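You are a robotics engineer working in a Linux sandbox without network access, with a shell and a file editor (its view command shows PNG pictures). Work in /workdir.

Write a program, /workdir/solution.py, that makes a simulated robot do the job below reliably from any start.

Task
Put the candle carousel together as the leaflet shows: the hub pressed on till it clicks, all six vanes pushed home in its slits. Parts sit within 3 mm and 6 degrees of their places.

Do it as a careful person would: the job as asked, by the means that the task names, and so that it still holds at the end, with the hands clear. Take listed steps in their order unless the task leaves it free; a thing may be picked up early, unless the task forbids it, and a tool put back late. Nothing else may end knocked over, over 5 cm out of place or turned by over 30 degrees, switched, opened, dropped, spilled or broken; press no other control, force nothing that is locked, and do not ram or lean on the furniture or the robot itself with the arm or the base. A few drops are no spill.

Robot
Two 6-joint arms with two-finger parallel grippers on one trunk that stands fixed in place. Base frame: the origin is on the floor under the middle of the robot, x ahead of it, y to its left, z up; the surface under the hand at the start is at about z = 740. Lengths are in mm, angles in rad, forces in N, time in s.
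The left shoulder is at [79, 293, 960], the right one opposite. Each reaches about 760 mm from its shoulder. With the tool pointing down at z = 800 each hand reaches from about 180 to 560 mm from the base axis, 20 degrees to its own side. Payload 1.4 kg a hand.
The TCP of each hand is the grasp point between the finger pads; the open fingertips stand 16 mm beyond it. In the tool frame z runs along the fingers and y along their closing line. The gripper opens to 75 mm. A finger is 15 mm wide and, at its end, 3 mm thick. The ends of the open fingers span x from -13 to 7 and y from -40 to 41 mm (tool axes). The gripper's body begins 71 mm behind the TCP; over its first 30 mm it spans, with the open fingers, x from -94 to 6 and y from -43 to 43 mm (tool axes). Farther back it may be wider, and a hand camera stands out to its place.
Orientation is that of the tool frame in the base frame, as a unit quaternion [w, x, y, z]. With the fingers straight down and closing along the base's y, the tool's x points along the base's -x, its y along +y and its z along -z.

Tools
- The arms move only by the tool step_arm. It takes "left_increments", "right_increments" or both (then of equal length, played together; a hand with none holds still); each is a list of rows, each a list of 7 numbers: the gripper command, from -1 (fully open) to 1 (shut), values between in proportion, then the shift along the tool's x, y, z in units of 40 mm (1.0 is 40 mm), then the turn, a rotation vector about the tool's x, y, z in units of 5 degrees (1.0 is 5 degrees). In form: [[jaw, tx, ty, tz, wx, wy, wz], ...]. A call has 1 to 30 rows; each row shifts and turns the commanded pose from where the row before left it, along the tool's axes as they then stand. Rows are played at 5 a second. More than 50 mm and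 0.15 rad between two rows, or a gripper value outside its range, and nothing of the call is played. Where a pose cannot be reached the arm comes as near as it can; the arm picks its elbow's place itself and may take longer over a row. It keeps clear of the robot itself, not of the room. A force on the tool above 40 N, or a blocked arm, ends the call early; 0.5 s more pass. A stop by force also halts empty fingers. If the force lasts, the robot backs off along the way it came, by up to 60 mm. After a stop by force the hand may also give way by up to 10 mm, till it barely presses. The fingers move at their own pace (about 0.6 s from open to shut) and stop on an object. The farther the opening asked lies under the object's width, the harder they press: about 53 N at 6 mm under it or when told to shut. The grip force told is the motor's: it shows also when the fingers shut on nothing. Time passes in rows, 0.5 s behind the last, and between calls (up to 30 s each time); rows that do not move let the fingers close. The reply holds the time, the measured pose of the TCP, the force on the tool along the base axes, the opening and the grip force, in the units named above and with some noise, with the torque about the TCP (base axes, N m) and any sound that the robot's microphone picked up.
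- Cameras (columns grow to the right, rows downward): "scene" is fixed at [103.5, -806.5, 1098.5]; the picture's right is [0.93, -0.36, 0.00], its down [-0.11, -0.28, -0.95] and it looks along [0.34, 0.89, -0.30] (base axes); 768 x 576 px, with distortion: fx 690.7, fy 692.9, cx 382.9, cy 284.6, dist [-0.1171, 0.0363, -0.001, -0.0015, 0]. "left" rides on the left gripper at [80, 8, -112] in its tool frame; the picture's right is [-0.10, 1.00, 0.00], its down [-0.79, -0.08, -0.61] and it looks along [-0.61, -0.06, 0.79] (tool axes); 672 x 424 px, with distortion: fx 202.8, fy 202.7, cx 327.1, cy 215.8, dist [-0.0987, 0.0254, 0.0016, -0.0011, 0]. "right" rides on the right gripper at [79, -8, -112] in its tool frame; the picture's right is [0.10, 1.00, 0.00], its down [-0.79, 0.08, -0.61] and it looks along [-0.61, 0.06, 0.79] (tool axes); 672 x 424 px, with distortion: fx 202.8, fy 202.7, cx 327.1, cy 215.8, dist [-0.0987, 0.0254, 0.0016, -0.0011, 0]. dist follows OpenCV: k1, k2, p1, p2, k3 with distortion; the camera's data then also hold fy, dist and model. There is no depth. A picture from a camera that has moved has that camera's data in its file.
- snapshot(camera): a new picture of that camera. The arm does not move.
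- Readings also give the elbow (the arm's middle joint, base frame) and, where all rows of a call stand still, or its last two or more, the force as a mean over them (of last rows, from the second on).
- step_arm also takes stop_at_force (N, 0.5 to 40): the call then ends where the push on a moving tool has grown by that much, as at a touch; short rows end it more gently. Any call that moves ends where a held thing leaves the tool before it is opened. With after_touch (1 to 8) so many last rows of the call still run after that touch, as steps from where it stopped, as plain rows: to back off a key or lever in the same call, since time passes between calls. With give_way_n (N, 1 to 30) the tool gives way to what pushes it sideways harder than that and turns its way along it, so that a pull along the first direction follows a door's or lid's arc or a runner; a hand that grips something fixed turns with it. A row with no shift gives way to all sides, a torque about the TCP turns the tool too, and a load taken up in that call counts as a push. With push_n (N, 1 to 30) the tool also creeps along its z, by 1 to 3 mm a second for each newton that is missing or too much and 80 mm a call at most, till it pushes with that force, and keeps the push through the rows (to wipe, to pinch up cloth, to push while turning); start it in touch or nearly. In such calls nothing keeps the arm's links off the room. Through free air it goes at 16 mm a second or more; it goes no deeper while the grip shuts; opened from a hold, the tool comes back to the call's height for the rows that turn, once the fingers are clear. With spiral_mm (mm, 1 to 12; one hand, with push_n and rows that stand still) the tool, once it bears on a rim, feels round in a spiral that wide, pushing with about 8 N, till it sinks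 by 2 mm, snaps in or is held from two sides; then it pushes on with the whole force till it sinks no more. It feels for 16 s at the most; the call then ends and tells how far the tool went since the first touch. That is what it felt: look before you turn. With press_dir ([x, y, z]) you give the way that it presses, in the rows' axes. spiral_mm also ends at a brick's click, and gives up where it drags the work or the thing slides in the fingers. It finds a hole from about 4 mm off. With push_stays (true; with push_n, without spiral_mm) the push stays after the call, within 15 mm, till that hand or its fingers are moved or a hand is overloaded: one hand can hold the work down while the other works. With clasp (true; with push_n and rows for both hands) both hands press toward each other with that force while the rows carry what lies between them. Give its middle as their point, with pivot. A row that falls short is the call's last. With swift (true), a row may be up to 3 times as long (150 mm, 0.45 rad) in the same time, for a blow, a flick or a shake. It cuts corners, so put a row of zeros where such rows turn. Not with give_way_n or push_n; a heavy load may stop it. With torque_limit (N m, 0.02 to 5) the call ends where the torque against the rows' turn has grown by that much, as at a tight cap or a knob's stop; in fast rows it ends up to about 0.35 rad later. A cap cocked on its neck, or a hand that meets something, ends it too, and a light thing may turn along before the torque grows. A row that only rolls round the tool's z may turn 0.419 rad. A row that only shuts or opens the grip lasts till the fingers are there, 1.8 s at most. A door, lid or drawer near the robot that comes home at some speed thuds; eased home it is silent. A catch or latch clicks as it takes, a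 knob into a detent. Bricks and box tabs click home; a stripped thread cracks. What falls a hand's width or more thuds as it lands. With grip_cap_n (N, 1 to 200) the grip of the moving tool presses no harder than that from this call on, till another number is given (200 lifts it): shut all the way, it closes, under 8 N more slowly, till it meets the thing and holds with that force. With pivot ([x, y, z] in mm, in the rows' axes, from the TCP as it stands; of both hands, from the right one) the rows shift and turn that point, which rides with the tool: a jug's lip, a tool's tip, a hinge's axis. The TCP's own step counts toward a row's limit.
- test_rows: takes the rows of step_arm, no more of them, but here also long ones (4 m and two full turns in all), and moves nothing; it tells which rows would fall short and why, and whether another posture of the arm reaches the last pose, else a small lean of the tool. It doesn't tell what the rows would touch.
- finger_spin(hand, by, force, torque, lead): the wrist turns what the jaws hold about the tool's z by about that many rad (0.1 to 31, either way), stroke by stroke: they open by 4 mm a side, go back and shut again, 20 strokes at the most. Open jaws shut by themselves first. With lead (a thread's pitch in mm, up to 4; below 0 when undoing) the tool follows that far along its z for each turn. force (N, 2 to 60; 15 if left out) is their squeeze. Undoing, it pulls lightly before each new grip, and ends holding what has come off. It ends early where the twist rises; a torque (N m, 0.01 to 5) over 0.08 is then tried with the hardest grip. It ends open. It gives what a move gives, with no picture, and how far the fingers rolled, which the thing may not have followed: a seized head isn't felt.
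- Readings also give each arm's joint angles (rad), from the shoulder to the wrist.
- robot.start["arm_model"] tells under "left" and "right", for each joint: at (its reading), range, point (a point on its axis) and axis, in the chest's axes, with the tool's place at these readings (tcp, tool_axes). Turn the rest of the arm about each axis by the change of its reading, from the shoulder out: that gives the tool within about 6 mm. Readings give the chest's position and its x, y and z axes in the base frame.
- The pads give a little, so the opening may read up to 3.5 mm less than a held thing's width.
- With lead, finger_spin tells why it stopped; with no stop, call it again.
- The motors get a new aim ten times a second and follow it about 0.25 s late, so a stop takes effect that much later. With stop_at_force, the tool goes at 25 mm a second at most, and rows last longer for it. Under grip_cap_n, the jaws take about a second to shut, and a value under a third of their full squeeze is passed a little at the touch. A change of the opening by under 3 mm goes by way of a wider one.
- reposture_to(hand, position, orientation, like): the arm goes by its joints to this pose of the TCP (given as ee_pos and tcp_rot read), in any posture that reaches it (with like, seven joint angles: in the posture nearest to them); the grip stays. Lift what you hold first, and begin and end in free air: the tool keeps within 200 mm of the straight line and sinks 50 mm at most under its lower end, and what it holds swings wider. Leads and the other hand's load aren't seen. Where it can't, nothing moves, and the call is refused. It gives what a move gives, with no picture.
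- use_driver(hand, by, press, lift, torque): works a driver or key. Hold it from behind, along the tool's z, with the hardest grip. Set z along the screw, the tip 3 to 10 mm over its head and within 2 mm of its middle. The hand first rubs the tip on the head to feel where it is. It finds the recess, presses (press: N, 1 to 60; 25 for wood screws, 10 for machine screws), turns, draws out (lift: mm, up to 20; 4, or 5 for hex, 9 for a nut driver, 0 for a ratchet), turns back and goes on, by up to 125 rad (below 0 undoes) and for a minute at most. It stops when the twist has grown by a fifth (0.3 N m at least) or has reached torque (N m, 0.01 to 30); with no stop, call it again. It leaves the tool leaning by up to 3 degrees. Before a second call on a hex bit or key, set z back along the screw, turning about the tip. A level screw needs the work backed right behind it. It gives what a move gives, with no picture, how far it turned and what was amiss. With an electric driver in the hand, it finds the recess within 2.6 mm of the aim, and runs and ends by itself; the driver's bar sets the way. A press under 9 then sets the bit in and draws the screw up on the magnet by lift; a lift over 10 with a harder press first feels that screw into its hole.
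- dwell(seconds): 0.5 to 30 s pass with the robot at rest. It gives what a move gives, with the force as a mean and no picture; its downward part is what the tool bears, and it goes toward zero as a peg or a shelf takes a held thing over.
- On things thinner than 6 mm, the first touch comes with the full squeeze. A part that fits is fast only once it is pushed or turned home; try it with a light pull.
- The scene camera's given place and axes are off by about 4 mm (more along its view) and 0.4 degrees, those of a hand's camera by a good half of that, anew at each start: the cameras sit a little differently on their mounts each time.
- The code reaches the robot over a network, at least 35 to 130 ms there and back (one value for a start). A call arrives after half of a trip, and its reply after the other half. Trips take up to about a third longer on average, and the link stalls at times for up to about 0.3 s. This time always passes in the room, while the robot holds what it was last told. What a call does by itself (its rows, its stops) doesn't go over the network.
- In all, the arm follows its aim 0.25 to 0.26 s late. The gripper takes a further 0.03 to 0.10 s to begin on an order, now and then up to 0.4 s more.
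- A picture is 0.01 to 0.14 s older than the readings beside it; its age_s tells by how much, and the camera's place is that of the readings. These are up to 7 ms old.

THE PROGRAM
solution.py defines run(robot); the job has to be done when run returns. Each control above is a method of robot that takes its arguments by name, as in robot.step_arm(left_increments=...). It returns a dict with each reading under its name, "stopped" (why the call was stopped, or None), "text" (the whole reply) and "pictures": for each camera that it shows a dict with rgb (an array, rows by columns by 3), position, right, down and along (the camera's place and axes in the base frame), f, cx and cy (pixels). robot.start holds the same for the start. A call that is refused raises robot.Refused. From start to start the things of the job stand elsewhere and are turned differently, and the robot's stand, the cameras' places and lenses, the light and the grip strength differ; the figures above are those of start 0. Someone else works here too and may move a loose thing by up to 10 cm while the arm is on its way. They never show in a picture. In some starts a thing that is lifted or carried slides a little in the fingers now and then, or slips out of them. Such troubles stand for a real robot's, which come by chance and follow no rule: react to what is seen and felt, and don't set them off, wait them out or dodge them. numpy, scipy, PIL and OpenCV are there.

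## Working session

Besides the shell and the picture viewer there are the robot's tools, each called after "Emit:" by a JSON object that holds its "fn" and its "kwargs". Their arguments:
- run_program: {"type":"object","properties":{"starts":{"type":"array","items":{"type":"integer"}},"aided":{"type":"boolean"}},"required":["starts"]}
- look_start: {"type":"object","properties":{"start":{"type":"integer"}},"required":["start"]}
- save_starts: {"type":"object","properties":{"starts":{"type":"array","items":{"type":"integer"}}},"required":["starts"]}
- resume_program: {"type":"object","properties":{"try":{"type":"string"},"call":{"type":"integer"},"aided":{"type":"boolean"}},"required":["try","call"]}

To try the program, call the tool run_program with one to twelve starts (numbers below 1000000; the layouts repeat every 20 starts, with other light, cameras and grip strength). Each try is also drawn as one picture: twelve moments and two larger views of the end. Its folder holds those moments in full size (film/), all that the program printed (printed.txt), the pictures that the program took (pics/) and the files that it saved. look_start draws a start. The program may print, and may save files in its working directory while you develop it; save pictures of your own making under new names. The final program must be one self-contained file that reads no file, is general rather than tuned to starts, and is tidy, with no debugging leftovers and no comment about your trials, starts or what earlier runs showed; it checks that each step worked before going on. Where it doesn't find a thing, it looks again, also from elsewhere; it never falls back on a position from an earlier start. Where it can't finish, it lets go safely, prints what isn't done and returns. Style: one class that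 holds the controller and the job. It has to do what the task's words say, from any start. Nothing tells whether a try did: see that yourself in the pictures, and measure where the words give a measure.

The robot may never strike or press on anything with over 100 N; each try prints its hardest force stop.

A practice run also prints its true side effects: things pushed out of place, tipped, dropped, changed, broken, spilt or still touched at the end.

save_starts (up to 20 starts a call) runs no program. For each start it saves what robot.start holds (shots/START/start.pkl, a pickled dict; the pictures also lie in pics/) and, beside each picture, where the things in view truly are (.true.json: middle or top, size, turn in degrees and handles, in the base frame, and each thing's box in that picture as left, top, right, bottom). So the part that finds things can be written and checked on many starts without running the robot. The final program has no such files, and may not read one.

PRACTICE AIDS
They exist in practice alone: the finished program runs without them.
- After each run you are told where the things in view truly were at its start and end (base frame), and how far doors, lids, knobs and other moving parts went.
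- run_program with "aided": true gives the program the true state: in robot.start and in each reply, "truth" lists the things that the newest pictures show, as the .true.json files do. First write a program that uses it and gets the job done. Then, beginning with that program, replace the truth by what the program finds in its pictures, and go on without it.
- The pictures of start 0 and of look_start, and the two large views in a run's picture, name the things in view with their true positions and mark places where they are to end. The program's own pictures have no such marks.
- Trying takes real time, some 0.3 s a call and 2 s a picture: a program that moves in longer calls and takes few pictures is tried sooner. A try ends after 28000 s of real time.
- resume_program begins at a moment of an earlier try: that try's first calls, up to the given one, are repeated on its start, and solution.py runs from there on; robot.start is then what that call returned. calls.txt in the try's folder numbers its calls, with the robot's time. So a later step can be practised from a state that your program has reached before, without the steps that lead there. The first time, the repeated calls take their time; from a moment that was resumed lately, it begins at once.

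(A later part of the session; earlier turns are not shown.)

```bash
cd /workdir; cat src/6_job.py
```

```text
    # Choosing

    def best_pose(self, side, options, opening, obstacles):
        """Of (cost, tool poses, result), the merit and result of that which leaves most room at its poses."""
        rated = []
        for cost, poses, result in options:
            postures = [self.posture(side, poses[0])]
            if self.leeway(side, postures[0]) > .04:
                postures += [self.posture(side, T, postures[0]) for T in poses[1:]]
                leeway = min(self.leeway(side, q) for q in postures)
                if leeway > .04:
                    rated.append((min(leeway, .25) / .25 - cost - .08 * length(postures[0][4:] - [np.pi / 2, 0]),
                                  postures, result))
        best = -np.inf, None
        for merit, postures, result in sorted(rated, key=lambda r: -r[0]):
            if merit > best[0]:
                room = min(self.clearance(side, q, opening, obstacles, limit=16) for q in postures)
                if room > 0 and merit + (room - 16) / 8 > best[0]:
                    best = merit + (room - 16) / 8, result
        return best

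    def place_of(self, seat):
        return self.where(seat[0]) @ seat[1]

    def occupant(self, seat):
        return next((name for name, (parent, local) in self.seats.items()
                     if parent == seat[0] and apart(local, seat[1])[0] < 1), None)

    def still_to_swing(self, home):
        """By how much the rotor must turn to bring a slit to the end of the stretch where the right hand can serve it."""
        return wrap(bearing(self.where('base')[:3, 3] - self.arms['right'].links.points[0]) - 90 - bearing(home[:3, 2]))

    def served_slit(self):
        return min(KINDS['vane'].seats, key=lambda seat: abs(self.still_to_swing(self.place_of(seat)) - 42))

    def swung(self, home, share=1):
        """Where a vane's place is after a share of its swing."""
        axis = pose(self.where('base')[:3, 3])
        return axis @ rz(share * self.still_to_swing(home)) @ inv(axis) @ home

    def choose_seat(self, name, hold, opening):
        """The merit of the best seat for a part on which the tool has a given hold, and that seat."""
        kind, options, other = kind_of(name), [], OPPOSITE[kind_of(name).side]
        for (parent, local), spin in product(kind.seats, kind.turns):
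            if not self.occupant((parent, local)):
                home = self.where(parent) @ local @ spin
                poses = [home @ hold, home @ at(0, 0, kind.entry + 22) @ hold, home @ hold @ at(0, 0, -40)]
                if name in VANES:
                    poses.append(self.swung(home) @ hold)
                options.append((0, poses, (parent, local @ spin)))
        obstacles = self.obstacles(kind.side, other, other + ' arm', *(VANES if name in VANES else [name]))
        return self.best_pose(kind.side, options, opening, obstacles)

    def fallen(self, name):
        return self.tree[name][0] is None

    def finger_room(self, name):
        return 8 if self.fallen(name) else 20

    def choose_grasp(self, name):
        """The tool's pose on a part that suits both its picking and its placing, and the part's width there."""
        kind, part, best, other = kind_of(name), self.where(name), (-np.inf, None), OPPOSITE[kind_of(name).side]
        obstacles = self.obstacles(kind.side, name, other, other + ' arm')
        for hold, width, cost in kind.holds:
            if 2 - cost > best[0]:
                options = [(cost, [part @ G, part @ G @ at(0, 0, -50), at(0, 0, 30) @ part @ G], G)
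                           for G in (spin @ hold for spin in kind.turns)]
                merit, grasp = self.best_pose(kind.side, options, width + self.finger_room(name), obstacles)
                if merit + 1 > best[0]:
                    merit += 1 if name in self.seats else self.choose_seat(name, hold, width + 12)[0]
                    best = max(best, (merit, (grasp, width)), key=lambda b: b[0])
        if best[1] is None:
            raise Trouble(f'there is no way to take the {name} to its place')
        return best[1]

    def at_tip(self, name, stance, out):
        """The tool's pose when the side of its shut fingers is so far off the place of a vane's tip."""
        home, (sign, slant, lean) = self.place_of(self.seats[name]) @ kind_of(name).droop, stance
        T = aim(apply(home, [0, 0, 83 + out]), bearing(home[:3, 2]) + 90 * sign + slant, lean)
        return T @ rx(-10 * sign) @ at(4, -4.7 * sign, -6)

    def choose_stances(self, pair):
        """For two opposite vanes, the hand for each and how it stands at the tip."""
        best = -np.inf, None
        for sides in (SIDES, SIDES[::-1]):
            limbs, total, plan = [], 0, []
            for side, name in zip(sides, pair):
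                options = [(abs(stance[1]) / 40, [self.at_tip(name, stance, out) for out in (18, -6)], stance)
                           for stance in product((-1, 1), (-20, 0, 20), (10, 25, 40, 55))]
                obstacles = self.obstacles(side, OPPOSITE[side], OPPOSITE[side] + ' arm', name) + limbs
                merit, stance = self.best_pose(side, options, 0, obstacles)
                total, plan = total + merit, plan + [(side, name, stance)]
                limbs = self.limbs(side, self.posture(side, self.at_tip(name, stance, 0)), 0) if stance else []
            best = max(best, (total, plan), key=lambda b: b[0])
        if best[1] is None:
            raise Trouble('the vanes cannot be reached')
        return best[1]

    def post_watcher(self, side, point, camera, worker_poses=()):
        """Sets a free hand where it sees a point from another side than a camera does, clear of the working hand."""
        worker = OPPOSITE[side]
        limbs = [limb for T in worker_poses for limb in self.limbs(worker, self.posture(worker, T, self.arms[worker].q), 60)]
        obstacles, mount = self.obstacles(side) + limbs, self.tree[side + ' camera'][1][:3, 3]
        screens = limbs[:3] + [body for body in obstacles if body.frame in self.seats]
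        if 'hub' in self.seats:
            obstacles.append(self.body('sweep', self.where('hub')))
        taken, options, probes = unit(point - self.where(camera)[:3, 3]), [], point + box(-5, 5, -5, 5, -5, 5)
        for heading, lean in product(range(-120, 121, 15), (20, 35, 50, 65)):
            for aside, ahead in [(0, 85), (0, 120), (0, 160), (0, 200), *product((-125, 125), (30, 80, 140))]:
                T = aim(point, heading, lean) @ at(-45, aside, -ahead)
                eye = apply(T, mount)
                way, hidden = unit(point - eye), cast(screens, eye, unit(probes - eye)).depth < length(probes - eye)
                options.append((length(point - eye) / 100 + 2 * abs(way @ taken) + 2 * hidden.mean() - way[2]
                                + min(apart(T, self.where(side))[0] / 100, .3), T))
        for _, T in sorted(options, key=lambda option: option[0]):
            q = self.posture(side, T)
            if self.leeway(side, q) > .08 and self.clearance(side, q, 75, obstacles, limit=24) > 23:
                return self.travel(side, T, 75)
        self.park(side)

    # The steps of the job

    def survey(self):
        """Looks over the table from above for the base, the holders still in use and the parts that were missed."""
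        wanted = {'base'} | {self.tree[name][0] for name in PARTS} | self.missed - {self.held(side) for side in SIDES}
        views = {side: [name for name in ('base', holder, *(part for part in PARTS if kind_of(part).side == side))
                        if name in wanted] for side, holder in zip(SIDES, HOLDERS[1:]) if not self.held(side)}
        missing, self.missed = set().union(*views.values()), {name for name in PARTS if self.tree[name][0] == 'astray'}
        for (x, y, heading), side in product(((350, 210, -15), (380, 130, -25), (380, 300, 5), (300, 250, 20)), views):
            sign = 1 if side == 'left' else -1
            if missing.intersection(views[side]):
                self.travel(side, aim((x, sign * y, 1020), sign * heading, 18), 75)
                pic = self.snap(side)
                scores = self.study(pic)
                for name in (name for name in views[side] if name in missing):
                    if scores.get(name, 0) > .65 or name in HOLDERS and self.find(pic, name):
                        missing.remove(name)
                    elif name in PARTS and self.find_part(pic, name):
                        missing.remove(name)
                        self.seats.pop(name, None)
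                if 'hub' in self.seats and min(scores.get(name, 1) for name in self.riders('spindle')) < MATCH + .1:
                    self.find_heading(pic)
        missing -= set(PARTS) & set(self.known())
        if missing:
            raise Trouble(f'the {" and the ".join(sorted(missing))} cannot be found')

    def grip(self, name):
        """Shuts a hand on a part. One that has fallen is first seen from more sides, and the fingertips go down to rest."""
        side = kind_of(name).side
        for _ in range(2 * self.fallen(name)):
            self.post_watcher(side, self.body(name, self.where(name)).box[0], side + ' camera')
            self.look(side, name)
        grasp, width = self.choose_grasp(name)
        self.make_room(side, [self.where(name) @ grasp @ at(0, 0, back) for back in (0, -50)])
        self.travel(side, self.where(name) @ grasp @ at(0, 0, -50), width + self.finger_room(name))
        for back, within in ((22, 2), (0, .7)):
            self.look(side, self.tree[name][0], name)
            self.steer(side, self.where(name) @ grasp @ at(0, 0, -back), within)
        if self.fallen(name):
            self.glide(side, at(0, 0, -2.5) @ self.where(side), load=0)
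        self.set_opening(side, width + 4, 1)
        self.set_opening(side, 0)
        if not width - 4.5 < self.now[side + '_opening'] < width + 2:
            raise Trouble(f'the fingers have not closed on the {name}')
        self.origins[name], local = (self.tree[name][0], self.tree[name][1] @ self.error(name)), self.where(name, side)
        local = at(0, -apply(local, grasp[:3, 3])[1], 0) @ local
        self.hang(name, side, local, (.7, .5, .7, 1.5, 1.5, 1.5), inv(local))

    def lift(self, name):
        side = kind_of(name).side
        self.glide(side, at(0, 0, 18) @ self.where(side), 3, load=0)
        self.glide(side, at(0, 0, 14) @ self.where(side))
        self.look(side, name)

    def track(self, name, home, out):
        """The tool's pose when the part that it holds is so far out of its place; the arch first meets the spindle's top."""
        if name == 'arch':
            lean = apply(self.where('spindle'), [0, 0, 176]) - home[:3, 3]
            home = at(*lean[:2] * np.clip((out - 20) / 20, 0, 1), 0) @ home
        return home @ at(0, 0, out) @ self.where(kind_of(name).side, name)

    def standing_out(self, name, home):
        return (inv(home) @ self.where(name))[2, 3]

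    def press(self, name, home, out, force):
        side = kind_of(name).side
        self.glide(side, self.track(name, home, out), 3, self.bend(side, -force * home[:3, 2], self.where(name)[:3, 3]))

    def push(self, name, home, goal):
        """Feeds the held part in till it is so far out, or clicks. It presses harder while it stalls, but lightly on the rim."""
        kind, force, out = kind_of(name), 0, self.standing_out(name, home)
        for _ in range(45):
            if out < goal or name == 'hub' and self.clicked:
                break
            self.press(name, home, max(out - 2.5, goal - 1.5), force)
            before, out = out, self.standing_out(name, home)
            if before - out > 3:
                force = max(force - 2, 0)
            elif before - out < .6:
                if force >= (kind.force if out < kind.depth - 3 else 4):
                    break
                force += 2
        if force:
            self.press(name, home, out, 0)

    def watch(self, name, seat):
        """Looks with both hands how far the held part stands out of a seat, after a push that may have moved either."""
        side = kind_of(name).side
        if self.arched() and seat[0] != 'base':
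            self.rock(1.5 if name in VANES else .5)
        self.loosen('base', .1)
        self.loosen(name, .5)
        self.look(side, 'base', name)
        self.look(OPPOSITE[side], seat[0], name)
        return self.standing_out(name, self.place_of(seat))

    def enter(self, name, seat, shift):
        """Sets the held part into a seat under the eyes of both hands, or draws it back. Tells whether it went in."""
        kind, side = kind_of(name), kind_of(name).side
        self.steer(side, self.track(name, self.place_of(seat), kind.entry + 6), 1.5)
        self.look(side, seat[0], name)
        self.look(OPPOSITE[side], seat[0], name)
        home, entered = self.place_of(seat) @ at(*shift, 0), False
        self.steer(side, self.track(name, home, kind.entry + 2), .5, apply(self.where(name, side), kind.first), home[:3, 2])
        try:
            self.push(name, home, kind.depth - 8)
            entered = self.watch(name, seat) < kind.depth - (2.8 if name in VANES else 4.5)
        finally:
            entered |= name == 'hub' and self.clicked
            if not entered:
                self.press(name, home, kind.entry + 8, 0)
                self.settle()
                self.loosen(name)
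        return entered

    def insert(self, name):
        """Brings the held part to a seat and tries it there, a little aside if it catches on the rim. Gives the seat."""
        kind, side = kind_of(name), kind_of(name).side
        seat = self.choose_seat(name, self.where(side, name), self.now[side + '_opening'] + 12)[1]
        if seat is None:
            self.put_back(name)
            raise Trouble(f'the {name} cannot be brought to its place')
        home = self.place_of(seat)
        poses = [self.track(name, home, out) for out in (kind.entry + 22, 0)]
        if name in VANES:
            poses += [self.track(name, self.swung(home, share), 0) for share in (.5, 1)]
        self.make_room(side, poses)
        self.travel(side, poses[0])
        self.loosen(name)
        self.look(side, seat[0], name)
        self.post_watcher(OPPOSITE[side], apply(self.place_of(seat), kind.first + [0, 0, kind.entry + 3]), side + ' camera', poses)
        self.look(OPPOSITE[side], seat[0], name)
        for shift in ((0, 0), (0, 0), (1.2, 0), (-1.2, 0), (0, 1.2), (0, -1.2)):
            if self.enter(name, seat, shift):
                return seat
        raise Trouble(f'the {name} does not go in')

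    def swing(self, name, home):
        """Turns the rotor by the vane in the hand, so that the next slit comes round."""
        shares = np.linspace(0, 1, 2 + int(abs(self.still_to_swing(home)) / 3))[1:]
        self.follow('right', [at(0, 0, .5) @ self.track(name, self.swung(home, share), -2.5) for share in shares], 0)

    def release(self, side):
        self.set_opening(side, self.now[side + '_opening'] + 14)
        self.glide(side, self.where(side) @ at(0, 0, -40), 6)

    def finish(self, name, seat):
        """Pushes a part that is in its seat home, and lets go of it. The rotor gives way before a vane and is followed."""
        kind, side = kind_of(name), kind_of(name).side
        try:
            for _ in range(4 if name in VANES and name not in self.seats else 0):
                self.push(name, self.place_of(seat), max(self.standing_out(name, self.place_of(seat)) - 9, -3))
                if self.watch(name, seat) < 2.5:
                    break
            self.settle()
            if name not in VANES:
                self.push(name, self.place_of(seat), -3.5 if name == 'hub' else -.5)
            elif set(VANES) - {name, *self.seats}:
                self.swing(name, self.place_of(seat))
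        finally:
            part, home = self.where(name), self.place_of(seat)
            if name != 'arch' and name not in VANES:
                seat = seat[0], seat[1] @ rz(bearing((inv(home) @ part)[:3, 0]))
            self.seats[name] = seat
            self.hang(name, seat[0], seat[1] @ kind.droop, (.3, .3, 1.5, 1.5, 1.5, 2))
            self.settle(bearing(part[:3, 2]) - bearing(home[:3, 2]) if name in VANES else 0)
            self.release(side)
        self.look(side, seat[0], name)
        self.look(OPPOSITE[side], name)
        if name not in VANES:
            self.check(name)

    def facing(self, name):
        return self.occupant(('hub', rz(180) @ self.seats[name][1]))

    def squeeze(self, name):
        """Pushes a vane and the opposite one home between the fingertips of both hands, and the rotor upright with them."""
        pair = name, self.facing(name)
        plan = self.choose_stances(pair)
        for side, vane, stance in plan:
            self.travel(side, self.at_tip(vane, stance, 18), 0)
            self.look(side, 'hub', vane)
        for side, vane, stance in plan:
            self.steer(side, self.at_tip(vane, stance, 5 + self.standing_out(vane, self.place_of(self.seats[vane]))), 1.5)
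            self.look(side, 'hub', vane)
        way = self.place_of(self.seats[name])[:3, 2] * [1, 1, 0]
        lean = (self.where('hub') - self.where('base'))[:3, 3] @ way * way
        for out, force, share in ((0, 0, 0), (-2, 0, .5), (-2, 2, 1), (0, 0, 1), (3, 0, 1), (18, 0, 1)):
            for side, vane, stance in plan:
                T, home = at(*-share * lean) @ self.at_tip(vane, stance, out), self.place_of(self.seats[vane])
                self.glide(side, T, 3, self.bend(side, -force * home[:3, 2], T[:3, 3]))
        self.settle()
        for vane in pair:
            self.doubt(vane, (.2, .2, 2, 1, 1, 1))
        for side, vane, _ in plan:
            self.look(side, 'hub', vane)
        for vane in pair:
            self.check(vane)

    def check(self, name):
        """Notes whether a part, as last seen, sits in its place. Opposite vanes are measured together, from tip to tip."""
        miss = inv(self.place_of(self.seats[name])) @ self.where(name)
        if name in VANES and self.facing(name):
            miss[2, 3] = (miss[2, 3] + self.standing_out(self.facing(name), self.place_of(self.seats[self.facing(name)]))) / 2
        self.done[name] = (length(miss[:2, 3]) < 2 and miss[2, 3] < 1.4 and (name != 'hub' or self.clicked)
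                           and miss[2, 2] > np.cos(np.radians(1.6 if name == 'spindle' and self.arched() else 8)))

    def assemble(self, name):
        """Puts a part in its place; one that already stands in its seat is pushed home, or set upright."""
        if set(VANES) <= set(self.seats) and name in ('spindle', 'arch', *VANES):
            return self.squeeze(name if name in VANES else max(VANES, key=lambda vane: self.where(vane, 'base')[1, 2]))
        if not self.held(kind_of(name).side):
            self.grip(name)
            if name not in self.seats:
                self.lift(name)
        self.finish(name, self.seats.get(name) or self.insert(name))

    def next_part(self, tries):
        """The first part in the leaflet's order that needs work, or the vane by which the rotor is turned on for it."""
        wanted = (name for name in PARTS if not self.done[name] and tries[name, True] < 2 or name not in self.seats)
        held, name = self.held('left') or self.held('right'), next(wanted, None)
        loose = [vane for vane in VANES if vane not in self.seats]
        if loose and name in VANES and not held:
            return self.occupant(self.served_slit()) or loose[0]
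        return held or name

    def inspect(self):
        """Looks at the finished carousel from above with each hand, taking no part's place for granted."""
        self.settle()
        for name in PARTS[2:]:
            self.doubt(name, (.2, .2, 0, 0, 0, 0) if name == 'hub' else (.3, .3, 1, 1, 1, 1))
        for side, sign in zip(SIDES, (1, -1)):
            self.park(OPPOSITE[side])
            views = [aim(self.where('base')[:3, 3] + [-30, sign * 40, 275], -sign * 35, lean) for lean in (25, 35, 45)]
            self.travel(side, max(views, key=lambda T: min(self.leeway(side, self.posture(side, T)), .15)), 75)
            self.look(side, 'base', 'hub', *VANES, 'finial')
        for name in PARTS:
            self.check(name)

    def recover(self):
        """Draws the hands back after a step has gone wrong, and looks again where things are."""
        for side in SIDES:
            name, arm = self.held(side), self.arms[side]
            if name and self.now[side + '_opening'] < 2:
                self.hang(name, 'astray', np.eye(4), np.zeros(6))
                self.missed.add(name)
            elif not name and arm.jaw > -1 and self.now[side + '_opening'] > 2:
                self.set_opening(side, max(self.now[side + '_opening'], 37.5 * (1 - arm.jaw)) + 12)
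        self.settle()
        jammed = any(arm.stopped_at for arm in self.arms.values())
        for side in sorted(SIDES, key=lambda side: self.arms[side].stopped_at):
            if jammed or self.held(side):
                self.park(side)
        self.survey()

    def put_back(self, name):
        """Sets a held part down where it was taken from."""
        side = kind_of(name).side
        T = self.place_of(self.origins[name]) @ self.where(side, name)
        self.travel(side, at(0, 0, 30) @ T)
        self.look(side)
        self.steer(side, at(0, 0, 18) @ self.place_of(self.origins[name]) @ self.where(side, name), .7)
        self.glide(side, self.place_of(self.origins[name]) @ self.where(side, name), 3, load=0)
        self.hang(name, *self.origins[name], (1, 1, 1, 2, 2, 2))
        self.release(side)

    def leave(self):
        """Lets go of what is still held, takes the hands away and tells what is not done."""
        for side in SIDES:
            try:
                if self.held(side):
                    self.put_back(self.held(side))
                self.park(side)
            except (Trouble, self.robot.Refused) as trouble:
                print(f'Leaving: {trouble}.')
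        left = [name for name in PARTS if not self.done[name]]
        print(f'Not done: {", ".join(left)}.' if left else 'The carousel is together.')

    def work(self):
        """Takes the steps one by one; after one that fails it looks round and goes on from what it sees."""
        for side in SIDES:
            self.fit(self.prepare(self.now['pictures'][side], side), [side])
        tries, troubles, shaken, inspected = Counter(), 0, True, False
        for _ in range(45):
            try:
                if shaken:
                    self.recover()
                name, shaken = self.next_part(tries), False
                tries[name, name in self.seats] += 1
                if tries[name, False] > 6 or inspected and not name:
                    break
                inspected = not name
                self.assemble(name) if name else self.inspect()
            except (Trouble, self.robot.Refused) as trouble:
                print(f'Looking again: {trouble}.')
                troubles, shaken, inspected = troubles + 1, True, False
                if troubles > 12:
                    break
        self.leave()


def run(robot):
    Carousel(robot).work()
```

```bash
cd /workdir; cat src/3_kit.py src/4_state.py
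```

```text
# The kit

SIDES = ('left', 'right')
OPPOSITE = dict(left='right', right='left')
HOLDERS = ('base', 'block', 'rest')
VANES = [f'vane {k + 1}' for k in range(6)]
PARTS = ['spindle', 'arch', 'candle 1', 'candle 2', 'hub', *VANES, 'finial']
FRAMES = [*HOLDERS, *PARTS] + [side + piece for side in SIDES for piece in (' shift', ' joints', '', ' camera')]
SPAN = {name: slice(6 * i, 6 * i + 6) for i, name in enumerate(FRAMES)}
UNITS = np.repeat([1, np.pi / 180], 3)

WANDER = np.array([1.5, 1.5, 1.5, .3, .3, .3])           # the tool's error that joint offsets don't explain
SLIDING = np.array([2, .3, 2, .5, 2, .5])                # how a part may shift in the fingers, in the tool's axes
STIFFNESS = np.array([300, 400, 300, 15, 17, 10]) * 1e3  # of the joints, N mm per rad
MATCH = .46                                              # the share of its edges that shows a thing to be there
PARKING = dict(left=aim((270, 340, 1030), 0, 15), right=aim((270, -340, 1030), 0, 15))

# Where each part lies in its holder.
HOMES = {'spindle': ('block', -40, 15, 6), 'arch': ('block', 0, 95, 10), 'candle 1': ('block', -60, -85, 8),
         'candle 2': ('block', -3, -85, 8), 'hub': ('block', 50, 0, 22), 'finial': ('block', 55, -85, 14),
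         **{name: ('rest', (-56.4, 51.6)[k // 3], 63.5 * (k % 3 - 1), 22) for k, name in enumerate(VANES)}}


def part_kind(colour, lying, holds, seats, depth, side='left', stored=np.eye(4), play=(.7, .7, .2, 2, 2, 0), turns=24,
              first=0, entry=None, force=6, droop=np.eye(4), deep=16):
    """How a kind of part is handled.

    lying: its poses on a flat surface; holds: (tool pose on it, width, cost); seats: (frame, its pose there);
    depth: how far its foot goes into the seat; side: the hand for it; stored, play: how, and how loosely, it lies in
    its holder; turns: in how many turns about its z it is the same; first: the height of a point that has to be
    threaded first, and how far out the part is then (entry); force: the hardest push it may need; droop: how it sinks
    in its seat; deep: how far the fingertips reach past a hold where there is room.
    """
    holds = [(T @ at(0, 0, reach - 16), width, cost + (deep - reach) / 3)
             for T, width, cost in holds for reach in {deep, 6, 3, 1}]
    return SimpleNamespace(colour=colour, lying=lying, holds=sorted(holds, key=lambda hold: hold[2]), seats=seats,
                           depth=depth, side=side, stored=stored, play=play, first=np.array([0, 0, first]),
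                           turns=[rz(360 * k / turns) for k in range(turns)], entry=entry or depth, force=force, droop=droop)


KINDS = dict(
    spindle=part_kind(
        WHITE, [at(0, 0, 33.5) @ ry(101.5) @ at(0, 0, -22) @ rz(spin) for spin in (0, 60)],
        [(aim((0, 0, z), 0, lean), 5, (z + lean - 150) / 200)
         for z, lean in ((130, 20), (130, 30), (130, 40), (150, 20), (150, 30), (150, 45), (130, 60))],
        [('base', at(0, 0, 7))], depth=14, play=(.5, .5, .2, 1.2, 1.2, 3)),
    arch=part_kind(
        WOOD, [at(0, 0, 7.5) @ rx(88.5) @ at(0, 0, -85)],
        [(aim((x, 0, z), 90, lean), 16, .4) for x in (-50, 50) for z, lean in ((58, 62), (63, 65), (68, 68))]
        + [(aim((0, 0, 138), 0, lean) @ at(0, 0, 4), 18, 0) for lean in (-20, 0, 20, 40)]
        + [(aim((-x, 0, z), 0, lean) @ at(0, 0, 5), 11.6, .2) for x, z, lean in ((40, 117, 35), (50, 80, 30))],
        [('base', at(0, 0, 10))], depth=11, play=(.7, .7, .2, 1.5, .5, .7), turns=2, first=127, entry=46, force=10, deep=7),
    candle=part_kind(
        WHITE, [at(0, 0, 7) @ ry(90) @ at(0, 0, -31)],
        [(aim((0, 0, 46), 0, lean), 14, abs(lean - 40) / 100) for lean in (25, 35, 45, 55)] + [(aim((0, 0, 46), 0, 65), 14, 1)],
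        [('base', at(0, y, 22)) for y in (-64.5, 64.5)], depth=13, turns=72),
    hub=part_kind(
        RED, [np.eye(4), at(0, 0, 24) @ ry(90) @ at(0, 0, -12)],
        [(aim((0, 0, 16), 30, lean), 48, lean / 40) for lean in (10, 15, 20, 25, 30, 40)],
        [('spindle', at(0, 0, 164))], depth=12, play=(2, 2, .2, .2, .2, 3), turns=6, force=14, deep=11),
    vane=part_kind(
        WOOD, [at(0, 0, 2) @ FLAT],
        [(inv(FLAT) @ rx(roll) @ aim((x, 0, 0), 180, lean), width, abs(lean - 15) / 40 + abs(roll) / 15 + (19 - x) / 10)
         for x, width in ((19, 32), (2, 24.5)) for lean in (-10, 0, 8, 15, 22) for roll in (0, 6, 12)],
        [('hub', slit(k) @ at(-12.5, 0, 0) @ ry(90)) for k in range(6)], depth=12.5, side='right', stored=FLAT,
        play=(1.5, 2, .1, .2, .2, 2.5), turns=1, force=4, droop=rx(3.5) @ ry(3.2), deep=11),
    finial=part_kind(
        GREEN, [at(0, 0, 8.2) @ ry(90) @ at(0, 0, -21)],
        [(aim((0, 0, 19.5), 0, lean), 16.5, lean / 100) for lean in (15, 25, 35)]
        + [(aim((0, 0, 19.5), 0, lean), 16.5, 1) for lean in (50, 65)],
        [('hub', at(0, 0, 16))], depth=8, force=4, deep=6))


def kind_of(name):
    return KINDS[name.split()[0]]


class Trouble(Exception):
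    """A step has not worked."""


class Carousel:
    """The controller and the job."""

    def __init__(self, robot):
        self.robot, self.now, self.rng = robot, dict(robot.start), np.random.default_rng(0)
        self.forms = {name: shape(pieces, grain) for shapes, grain in ((kit_shapes(), 5), (robot_shapes(), 8))
                      for name, pieces in shapes.items()}
        self.room = [placed(shape(pieces, 300), np.eye(4), name) for name, pieces in room_shapes().items()]
        self.tree, self.mean, self.cov = {}, np.zeros(6 * len(FRAMES)), np.zeros((6 * len(FRAMES),) * 2)
        self.arms, self.seats, self.origins = {}, {}, {}
        self.done, self.missed, self.clicked = dict.fromkeys(PARTS, False), set(), False
        for side in SIDES:
            self.add_arm(side)
        for name, (holder, *point) in HOMES.items():
            kind = kind_of(name)
            self.hang(name, holder, at(*point) @ kind.stored, kind.play, inv(kind.stored))

    def add_arm(self, side):
        """An arm truly stands at its readings plus unknown joint offsets, shifted so as to be right mid-table."""
        links = arm_links(self.now['arm_model'][side], np.array([0, 0, 960.]))
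        self.arms[side] = SimpleNamespace(links=links, q=links.rest, command=links.rest, sag=np.zeros(6),
                                          jaw=-1., stopped_at=0)
        self.hang(side + ' shift', None, np.eye(4), (4, 4, 4, 0, 0, 0))
        self.hang(side + ' joints', side + ' shift', None, np.zeros(6))
        self.hang(side, side + ' joints', np.eye(4), WANDER)
        self.hang(side + ' camera', side, inv(links.tool) @ camera_pose(self.now['pictures'][side]),
                  (2, 2, 2, .25, .25, .25))
        _, points, axes = forward(links, links.rest)
        effect = np.zeros((len(self.mean), 6))
        effect[SPAN[side + ' joints']] = np.eye(6)
        effect[SPAN[side + ' shift']][:3] = -cross(axes, links.tool[:3, 3] - [0, 0, 80] - points).T
        self.cov += effect * np.radians([.7, 1, 1.2, 4, 3, 2]) ** 2 @ effect.T

    # The tree of frames and its filter

    def hang(self, name, parent, local, spread, about=np.eye(4)):
        """Makes a frame the child of another, with a fresh uncertainty."""
        self.tree[name] = parent, local
        self.mean[SPAN[name]] = self.cov[SPAN[name]] = self.cov[:, SPAN[name]] = 0
        self.doubt(name, spread, about)

    def doubt(self, name, spread, about=np.eye(4)):
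        """Adds to a frame's uncertainty: shifts along and turns about the axes of a pose in that frame."""
        effect = twists(about) * UNITS * spread
        self.cov[SPAN[name], SPAN[name]] += effect @ effect.T

    def rock(self, scale):
        """The arch and the rotor lean together, most easily across the arch; the rotor turns and its vanes have play."""
        effect = np.zeros((len(self.mean), 2))
        for name in ('spindle', 'arch'):
            effect[SPAN[name]] = twists(self.where('base', name) @ at(0, 0, 10))[:, 3:5] * np.radians([1.2, .7])
        self.cov += scale ** 2 * effect @ effect.T
        self.doubt('spindle', scale * np.array([.1, .1, .3, .3, .3, 3]))
        self.doubt('arch', scale * np.array([.2, .2, .7, .3, .3, .2]))
        for name in VANES:
            if self.tree[name][0] == 'hub':
                self.doubt(name, scale * np.array([.1, .1, .3, 2.5, 1.5, 2]), at(0, 0, 6))

    def loosen(self, name, scale=1):
        """Allows for the ways in which a thing can have moved unseen."""
        parent = self.tree[name][0]
        if parent in SIDES:
            self.doubt(name, scale * SLIDING, self.where(parent, name))
        elif name in HOLDERS:
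            self.doubt(name, scale * np.array([4, 4, 0, 0, 0, 3]))
        elif self.arched() and parent in ('base', 'spindle') and name in ('spindle', 'arch', 'hub'):
            self.rock(scale)
        else:
            self.doubt(name, scale * np.array([1.3, 1.3, 1.3, 2, 2, 2]))

    def arched(self):
        return self.tree['arch'][0] == self.tree['spindle'][0] == 'base'

    def settle(self, spin=0):
        """The loose arch and the rotor in it fall back nearly upright when nothing pushes them."""
        if self.arched():
            heading = bearing(self.where('spindle', 'base')[:3, 0]) + spin
            self.hang('spindle', 'base', pose(self.seats['spindle'][1][:3, 3]) @ rz(heading), (.2, .2, 0, 0, 0, 0))
            self.hang('arch', *self.seats['arch'], (.2, .2, 0, 0, 0, .2))
            self.rock(1)

    def belief(self):
        return dict(self.tree), self.mean.copy(), self.cov.copy()

    def revert(self, belief):
        self.tree, self.mean, self.cov = dict(belief[0]), belief[1].copy(), belief[2].copy()

    def lineage(self, name):
        """A frame and those it rides on; a holder that is not yet found ends the list without a None."""
        return [name] + self.lineage(self.tree[name][0]) if name in self.tree else [name]

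    def known(self):
        return [name for name in [*HOLDERS, *PARTS] if self.lineage(name)[-1] is None]

    def riders(self, frame):
        return [name for name in self.known() if frame in self.lineage(name)]

    def error(self, name):
        x = self.mean[SPAN[name]]
        return pose(x[:3], turn(x[3:]))

    def chain(self, name):
        """A frame's pose, and the twist that each number of the state gives it."""
        if name is None:
            return np.eye(4), np.zeros((6, len(self.mean)))
        (parent, local), span = self.tree[name], SPAN[name]
        T, effect = self.chain(parent)
        if local is None:
            arm = self.arms[name.split()[0]]
            tool, points, axes = forward(arm.links, arm.q + self.mean[span])
            effect[:, span] = np.c_[cross(apply(T, points), axes), axes].T
            return T @ tool, effect
        effect[:, span] = twists(T @ local @ pose(self.mean[span][:3]))
        return T @ local @ self.error(name), effect

    def where(self, name, frame=None):
        return inv(self.chain(frame)[0]) @ self.chain(name)[0]

    def limbs(self, side, q, opening):
        """The bodies of an arm at given readings."""
        flange, points, axes = forward(self.arms[side].links, q + self.mean[SPAN[side + ' joints']])
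        shift = self.error(side + ' shift')
        tool = shift @ flange @ self.error(side)
        poses = dict(finger=tool @ at(0, opening / 2, 0), thumb=tool @ at(0, -opening / 2, 0), palm=tool, lens=tool)
        for i, name in ((3, 'wrist'), (2, 'forearm'), (1, 'upper')):
            along = unit(points[i + 1] - points[i])
            poses[name] = shift @ pose(points[i], np.transpose([cross(axes[i], along), axes[i], along]))
        balls = dict(palm=guard(self.arms[side].links, q))
        return [placed(self.forms[name], T, side if i < 2 else side + ' arm', balls.get(name))
                for i, (name, T) in enumerate(poses.items())]

    def body(self, name, T):
        return placed(self.forms[name.split()[0]], T, name)

    def bodies(self):
        arms = [limb for side in SIDES for limb in self.limbs(side, self.arms[side].q, self.now[side + '_opening'])]
        return [self.body(name, self.where(name)) for name in self.known()] + self.room + arms

    def read_joints(self, side, q):
        """Takes new readings; what was learnt of the tool's small error fades as it moves away."""
        arm, span = self.arms[side], SPAN[side]
        distance, angle = apart(forward(arm.links, arm.q)[0], forward(arm.links, q)[0])
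        keep = np.exp(-(distance + 2.5 * angle) / 400)
        self.mean[span] *= keep
        self.cov[span] *= keep
        self.cov[:, span] *= keep
        self.doubt(side, WANDER * np.sqrt(1 - keep ** 2))
        arm.q = q

    # Seeing

    def snap(self, side):
        pic, arm = self.robot.snapshot(camera=side)['pictures'][side], self.arms[side]
        q = inverse(arm.links, camera_pose(pic) @ inv(self.tree[side + ' camera'][1]), arm.q)
        self.read_joints(side, arm.q if q is None else q)
        return self.prepare(pic, side)

    @staticmethod
    def prepare(pic, side):
        image = cv2.GaussianBlur(pic['rgb'].astype(np.float32), (0, 0), .6)
        return {**pic, 'camera': side + ' camera', 'image': image, 'shares': classify(image)}

    def image_motion(self, pic, frames, X):
        """How points that ride on frames move in a picture with each number of the state."""
        camera, own = self.chain(pic['camera'])
        Q = apply(inv(camera), X)
        slope = np.stack([project(pic, Q + 1e-3 * e) - project(pic, Q) for e in np.eye(3)], -1) @ camera[:3, :3].T * 1e3
        slope = np.concatenate([slope, cross(X[:, None], slope)], -1)
        motion = np.zeros((len(X), 2, len(self.mean)))
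        for name in set(frames):
            motion[frames == name] = slope[frames == name] @ (self.chain(name)[1] - own)
        return motion

    def edges(self, pic, names):
        """The named frames' edges in a picture, but for those in the deep shade between nearly shut fingers."""
        bodies = self.bodies()
        edge = outline(pic, self.where(pic['camera']), bodies, [i for i, b in enumerate(bodies) if b.frame in names])
        for side in SIDES:
            if self.held(side) and self.now[side + '_opening'] < 25:
                shaded = (np.abs(apply(inv(self.where(side)), edge.X) - [-15, 0, -30]) < [30, 12, 33]).all(1)
                edge = SimpleNamespace(**{key: values[~shaded | (edge.frame == side)] for key, values in vars(edge).items()})
        edge.motion = self.image_motion(pic, edge.frame, edge.X)
        edge.slope = np.einsum('nk,nks->ns', edge.normal, edge.motion)
        edge.doubt = np.sqrt(np.abs(((edge.slope @ self.cov) * edge.slope).sum(1)))
        return edge

    def fit(self, pic, names):
        """Corrects the state by the named frames' edges. Tells for each how many points show and how they match."""
        prior, edge, identity = self.mean.copy(), self.edges(pic, names), np.eye(len(self.mean))
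        if len(edge.X) >= 10 and np.percentile(edge.doubt, 85) > 2.5:
            values, vectors = np.linalg.eigh(self.cov)
            root = vectors * np.sqrt(values.clip(0))
            moves = edge.motion.reshape(-1, len(prior)) @ root
            modes = root @ np.linalg.eigh(moves.T @ moves)[1][:, -7:]
            self.mean += modes @ coarse_match(pic['shares'], edge, edge.motion @ modes, self.rng)
            edge = self.edges(pic, names)
        for last, scales in enumerate(((1, .8, .6, .5, .4), (.35, .25, .15, 0))):
            edge = self.edges(pic, names) if last else edge
            if len(edge.X) < 10:
                self.mean = prior
                return {}
            gates, start = np.minimum(1.3 * edge.doubt, 3), self.mean.copy()
            offsets, weights = steps_across(pic['image'], edge, np.ceil(2.5 * max(1, scales[0] * gates.max())))
            _, which, counts = np.unique(edge.frame, return_inverse=True, return_counts=True)
            for scale in scales:
                gate, shift = np.maximum(scale * gates, .7), edge.slope @ (self.mean - start)
                odds = weights * np.exp(-.5 * ((offsets - shift[:, None]) / gate[:, None]) ** 2)
                seen = (odds * offsets).sum(1) / (odds.sum(1) + 1e-12)
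                match = odds.sum(1) / (odds.sum(1) + .05)
                weighted = edge.slope.T * (match / (2 * gate ** 2 * (1 + counts[which] / 100)))
                after = np.linalg.solve(identity + self.cov @ weighted @ edge.slope, self.cov)
                self.mean = prior + after @ weighted @ (seen + edge.slope @ (start - prior))
        self.cov = (after + after.T) / 2
        telling = edge.sides[:, 0] != edge.sides[:, 1]
        return {name: ((telling & (edge.frame == name)).sum(), match[telling & (edge.frame == name)].mean())
                for name in set(edge.frame[telling])}

    @staticmethod
    def quality(matches):
        counts, scores = np.array([*matches.values(), (20, 0)]).T
        return counts @ scores / counts.sum()

    def study(self, pic):
        """Learns from a picture. Tells how well each thing that should show in it matches."""
        before = self.belief()
        matches = self.fit(pic, self.known())
        if self.quality(matches) < MATCH:
            first = self.belief()
            self.revert(before)
            self.doubt(pic['camera'].split()[0], 6 * WANDER)
            wider, again = self.belief(), self.fit(pic, self.known())
            if self.quality(again) > self.quality(matches) + .2:
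                before, matches = wider, again
            else:
                self.revert(first)
        scores = {name: score for name, (count, score) in matches.items() if count >= 15}
        if min(scores.values(), default=1) < MATCH:
            self.revert(before)
            self.fit(pic, [name for name in self.known() if scores.get(name, 1) >= MATCH])
        return scores

    def look(self, side, *needed):
        """Looks with a hand's camera. A needed thing that matches badly is sought close by."""
        pic = self.snap(side)
        scores = self.study(pic)
        for name in needed:
            if scores.get(name, 1) < MATCH + .1:
                before = self.belief()
                self.loosen(name, 3)
                riders = self.riders('spindle' if self.tree[name][0] == 'spindle' else name)
                score = self.fit(pic, riders).get(name, (0, 0))[1]
                if score > max(scores[name] + .2, MATCH + .1):
                    scores[name] = score
                else:
                    self.revert(before)
                if scores[name] < MATCH - .1 and name != self.held(OPPOSITE[side]):
                    self.done[name] = False
                    self.missed.add(name)
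                    raise Trouble(f'the {name} is not where it was')
        return scores

    def find(self, pic, name):
        """Searches a whole picture for a holder with all that it carries."""
        before, best = self.belief(), (.65, None)
        self.hang(name, None, at(0, 0, TABLE_TOP), np.zeros(6))
        group, eye = [self.body(rider, self.where(rider)) for rider in self.riders(name)], np.array([0, 0, 9000.])
        size = np.abs(group[0].form.skin).max(0) + 14
        rays = unit(np.c_[self.rng.uniform(-size, size, (6000, 3))[:, :2], np.full(6000, TABLE_TOP)] - eye)
        hit = cast(group, eye, rays)
        materials = np.where(hit.body < 0, TABLE, hit.material)
        probes = eye + rays * np.minimum(hit.depth, (TABLE_TOP - eye[2]) / rays[:, 2])[:, None]
        some = np.concatenate([np.flatnonzero(materials == m)[:int(1.5 * (materials == m).sum() ** .5)]
                               for m in set(materials)])
        x, y, heading = scan(pic, self.where(pic['camera']), pic['shares'], probes[some], materials[some], self.rng)[0]
        for flip in (0, 90, 180, 270):
            self.revert(before)
            self.hang(name, None, at(x, y, TABLE_TOP) @ rz(heading + flip), (100, 100, 0, 0, 0, 30))
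            corners = apply(self.where(name), box(-60, 60, -60, 60, 20, 20))
            pins = self.image_motion(pic, np.array([name] * 8), corners).reshape(16, -1)
            self.cov -= self.cov @ pins.T @ np.linalg.solve(pins @ self.cov @ pins.T + 150 * np.eye(16), pins @ self.cov)
            best = max(best, (self.quality(self.fit(pic, self.riders(name))), self.belief()), key=lambda b: b[0])
        self.revert(best[1] or before)
        return best[1] is not None

    def find_part(self, pic, name):
        """Searches a picture for a part that has fallen: a patch of its colour where the known things have none."""
        kind, camera, before, best = kind_of(name), self.where(pic['camera']), self.belief(), (.68, None)
        self.hang(name, 'astray', np.eye(4), np.zeros(6))
        shares, rays = pic['shares'][kind.colour, ::2, ::2], sight_lines(pic, 2) @ camera[:3, :3].T
        hit = cast(self.bodies(), camera[:3, 3], rays)
        points, astray = camera[:3, 3] + rays * hit.depth[:, None], self.belief()
        explained = cv2.dilate(np.isin(hit.material, (kind.colour, HAND)).reshape(shares.shape).astype(np.uint8), None)
        near = (np.abs(points - [420, 0, 755]) < [220, 560, 25]).all(1).reshape(shares.shape)
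        patches = cv2.connectedComponents(((shares > .5) & near & (explained == 0)).astype(np.uint8))[1].ravel()
        areas = np.bincount(patches, (patches > 0) * (2 * hit.depth / pic['f']) ** 2)
        for patch, lying, heading in product(np.argsort(-areas)[:3], kind.lying, range(0, 360, 30)):
            if areas[patch] > 60:
                self.revert(astray)
                spot = np.median(points[patches == patch], 0)
                self.hang(name, None, at(*spot) @ rz(heading) @ lying, (9, 9, 3, 4, 4, 12), inv(lying))
                count, score = self.fit(pic, [name]).get(name, (0, 0))
                best = max(best, (score * count / (count + 3), self.belief()), key=lambda b: b[0])
        self.revert(best[1] or before)
        return best[1] is not None

    def find_heading(self, pic):
        """Searches a picture for the way in which the rotor has turned."""
        before, best = self.belief(), (0, self.belief())
        for spin in range(0, 360, 20):
            self.revert(before)
            self.settle(spin)
            self.doubt('spindle', (0, 0, 0, 0, 0, 7))
            merit = self.quality(self.fit(pic, self.riders('spindle'))) + .03 * np.cos(np.radians(spin))
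            best = max(best, (merit, self.belief()), key=lambda b: b[0])
        self.revert(best[1])
```

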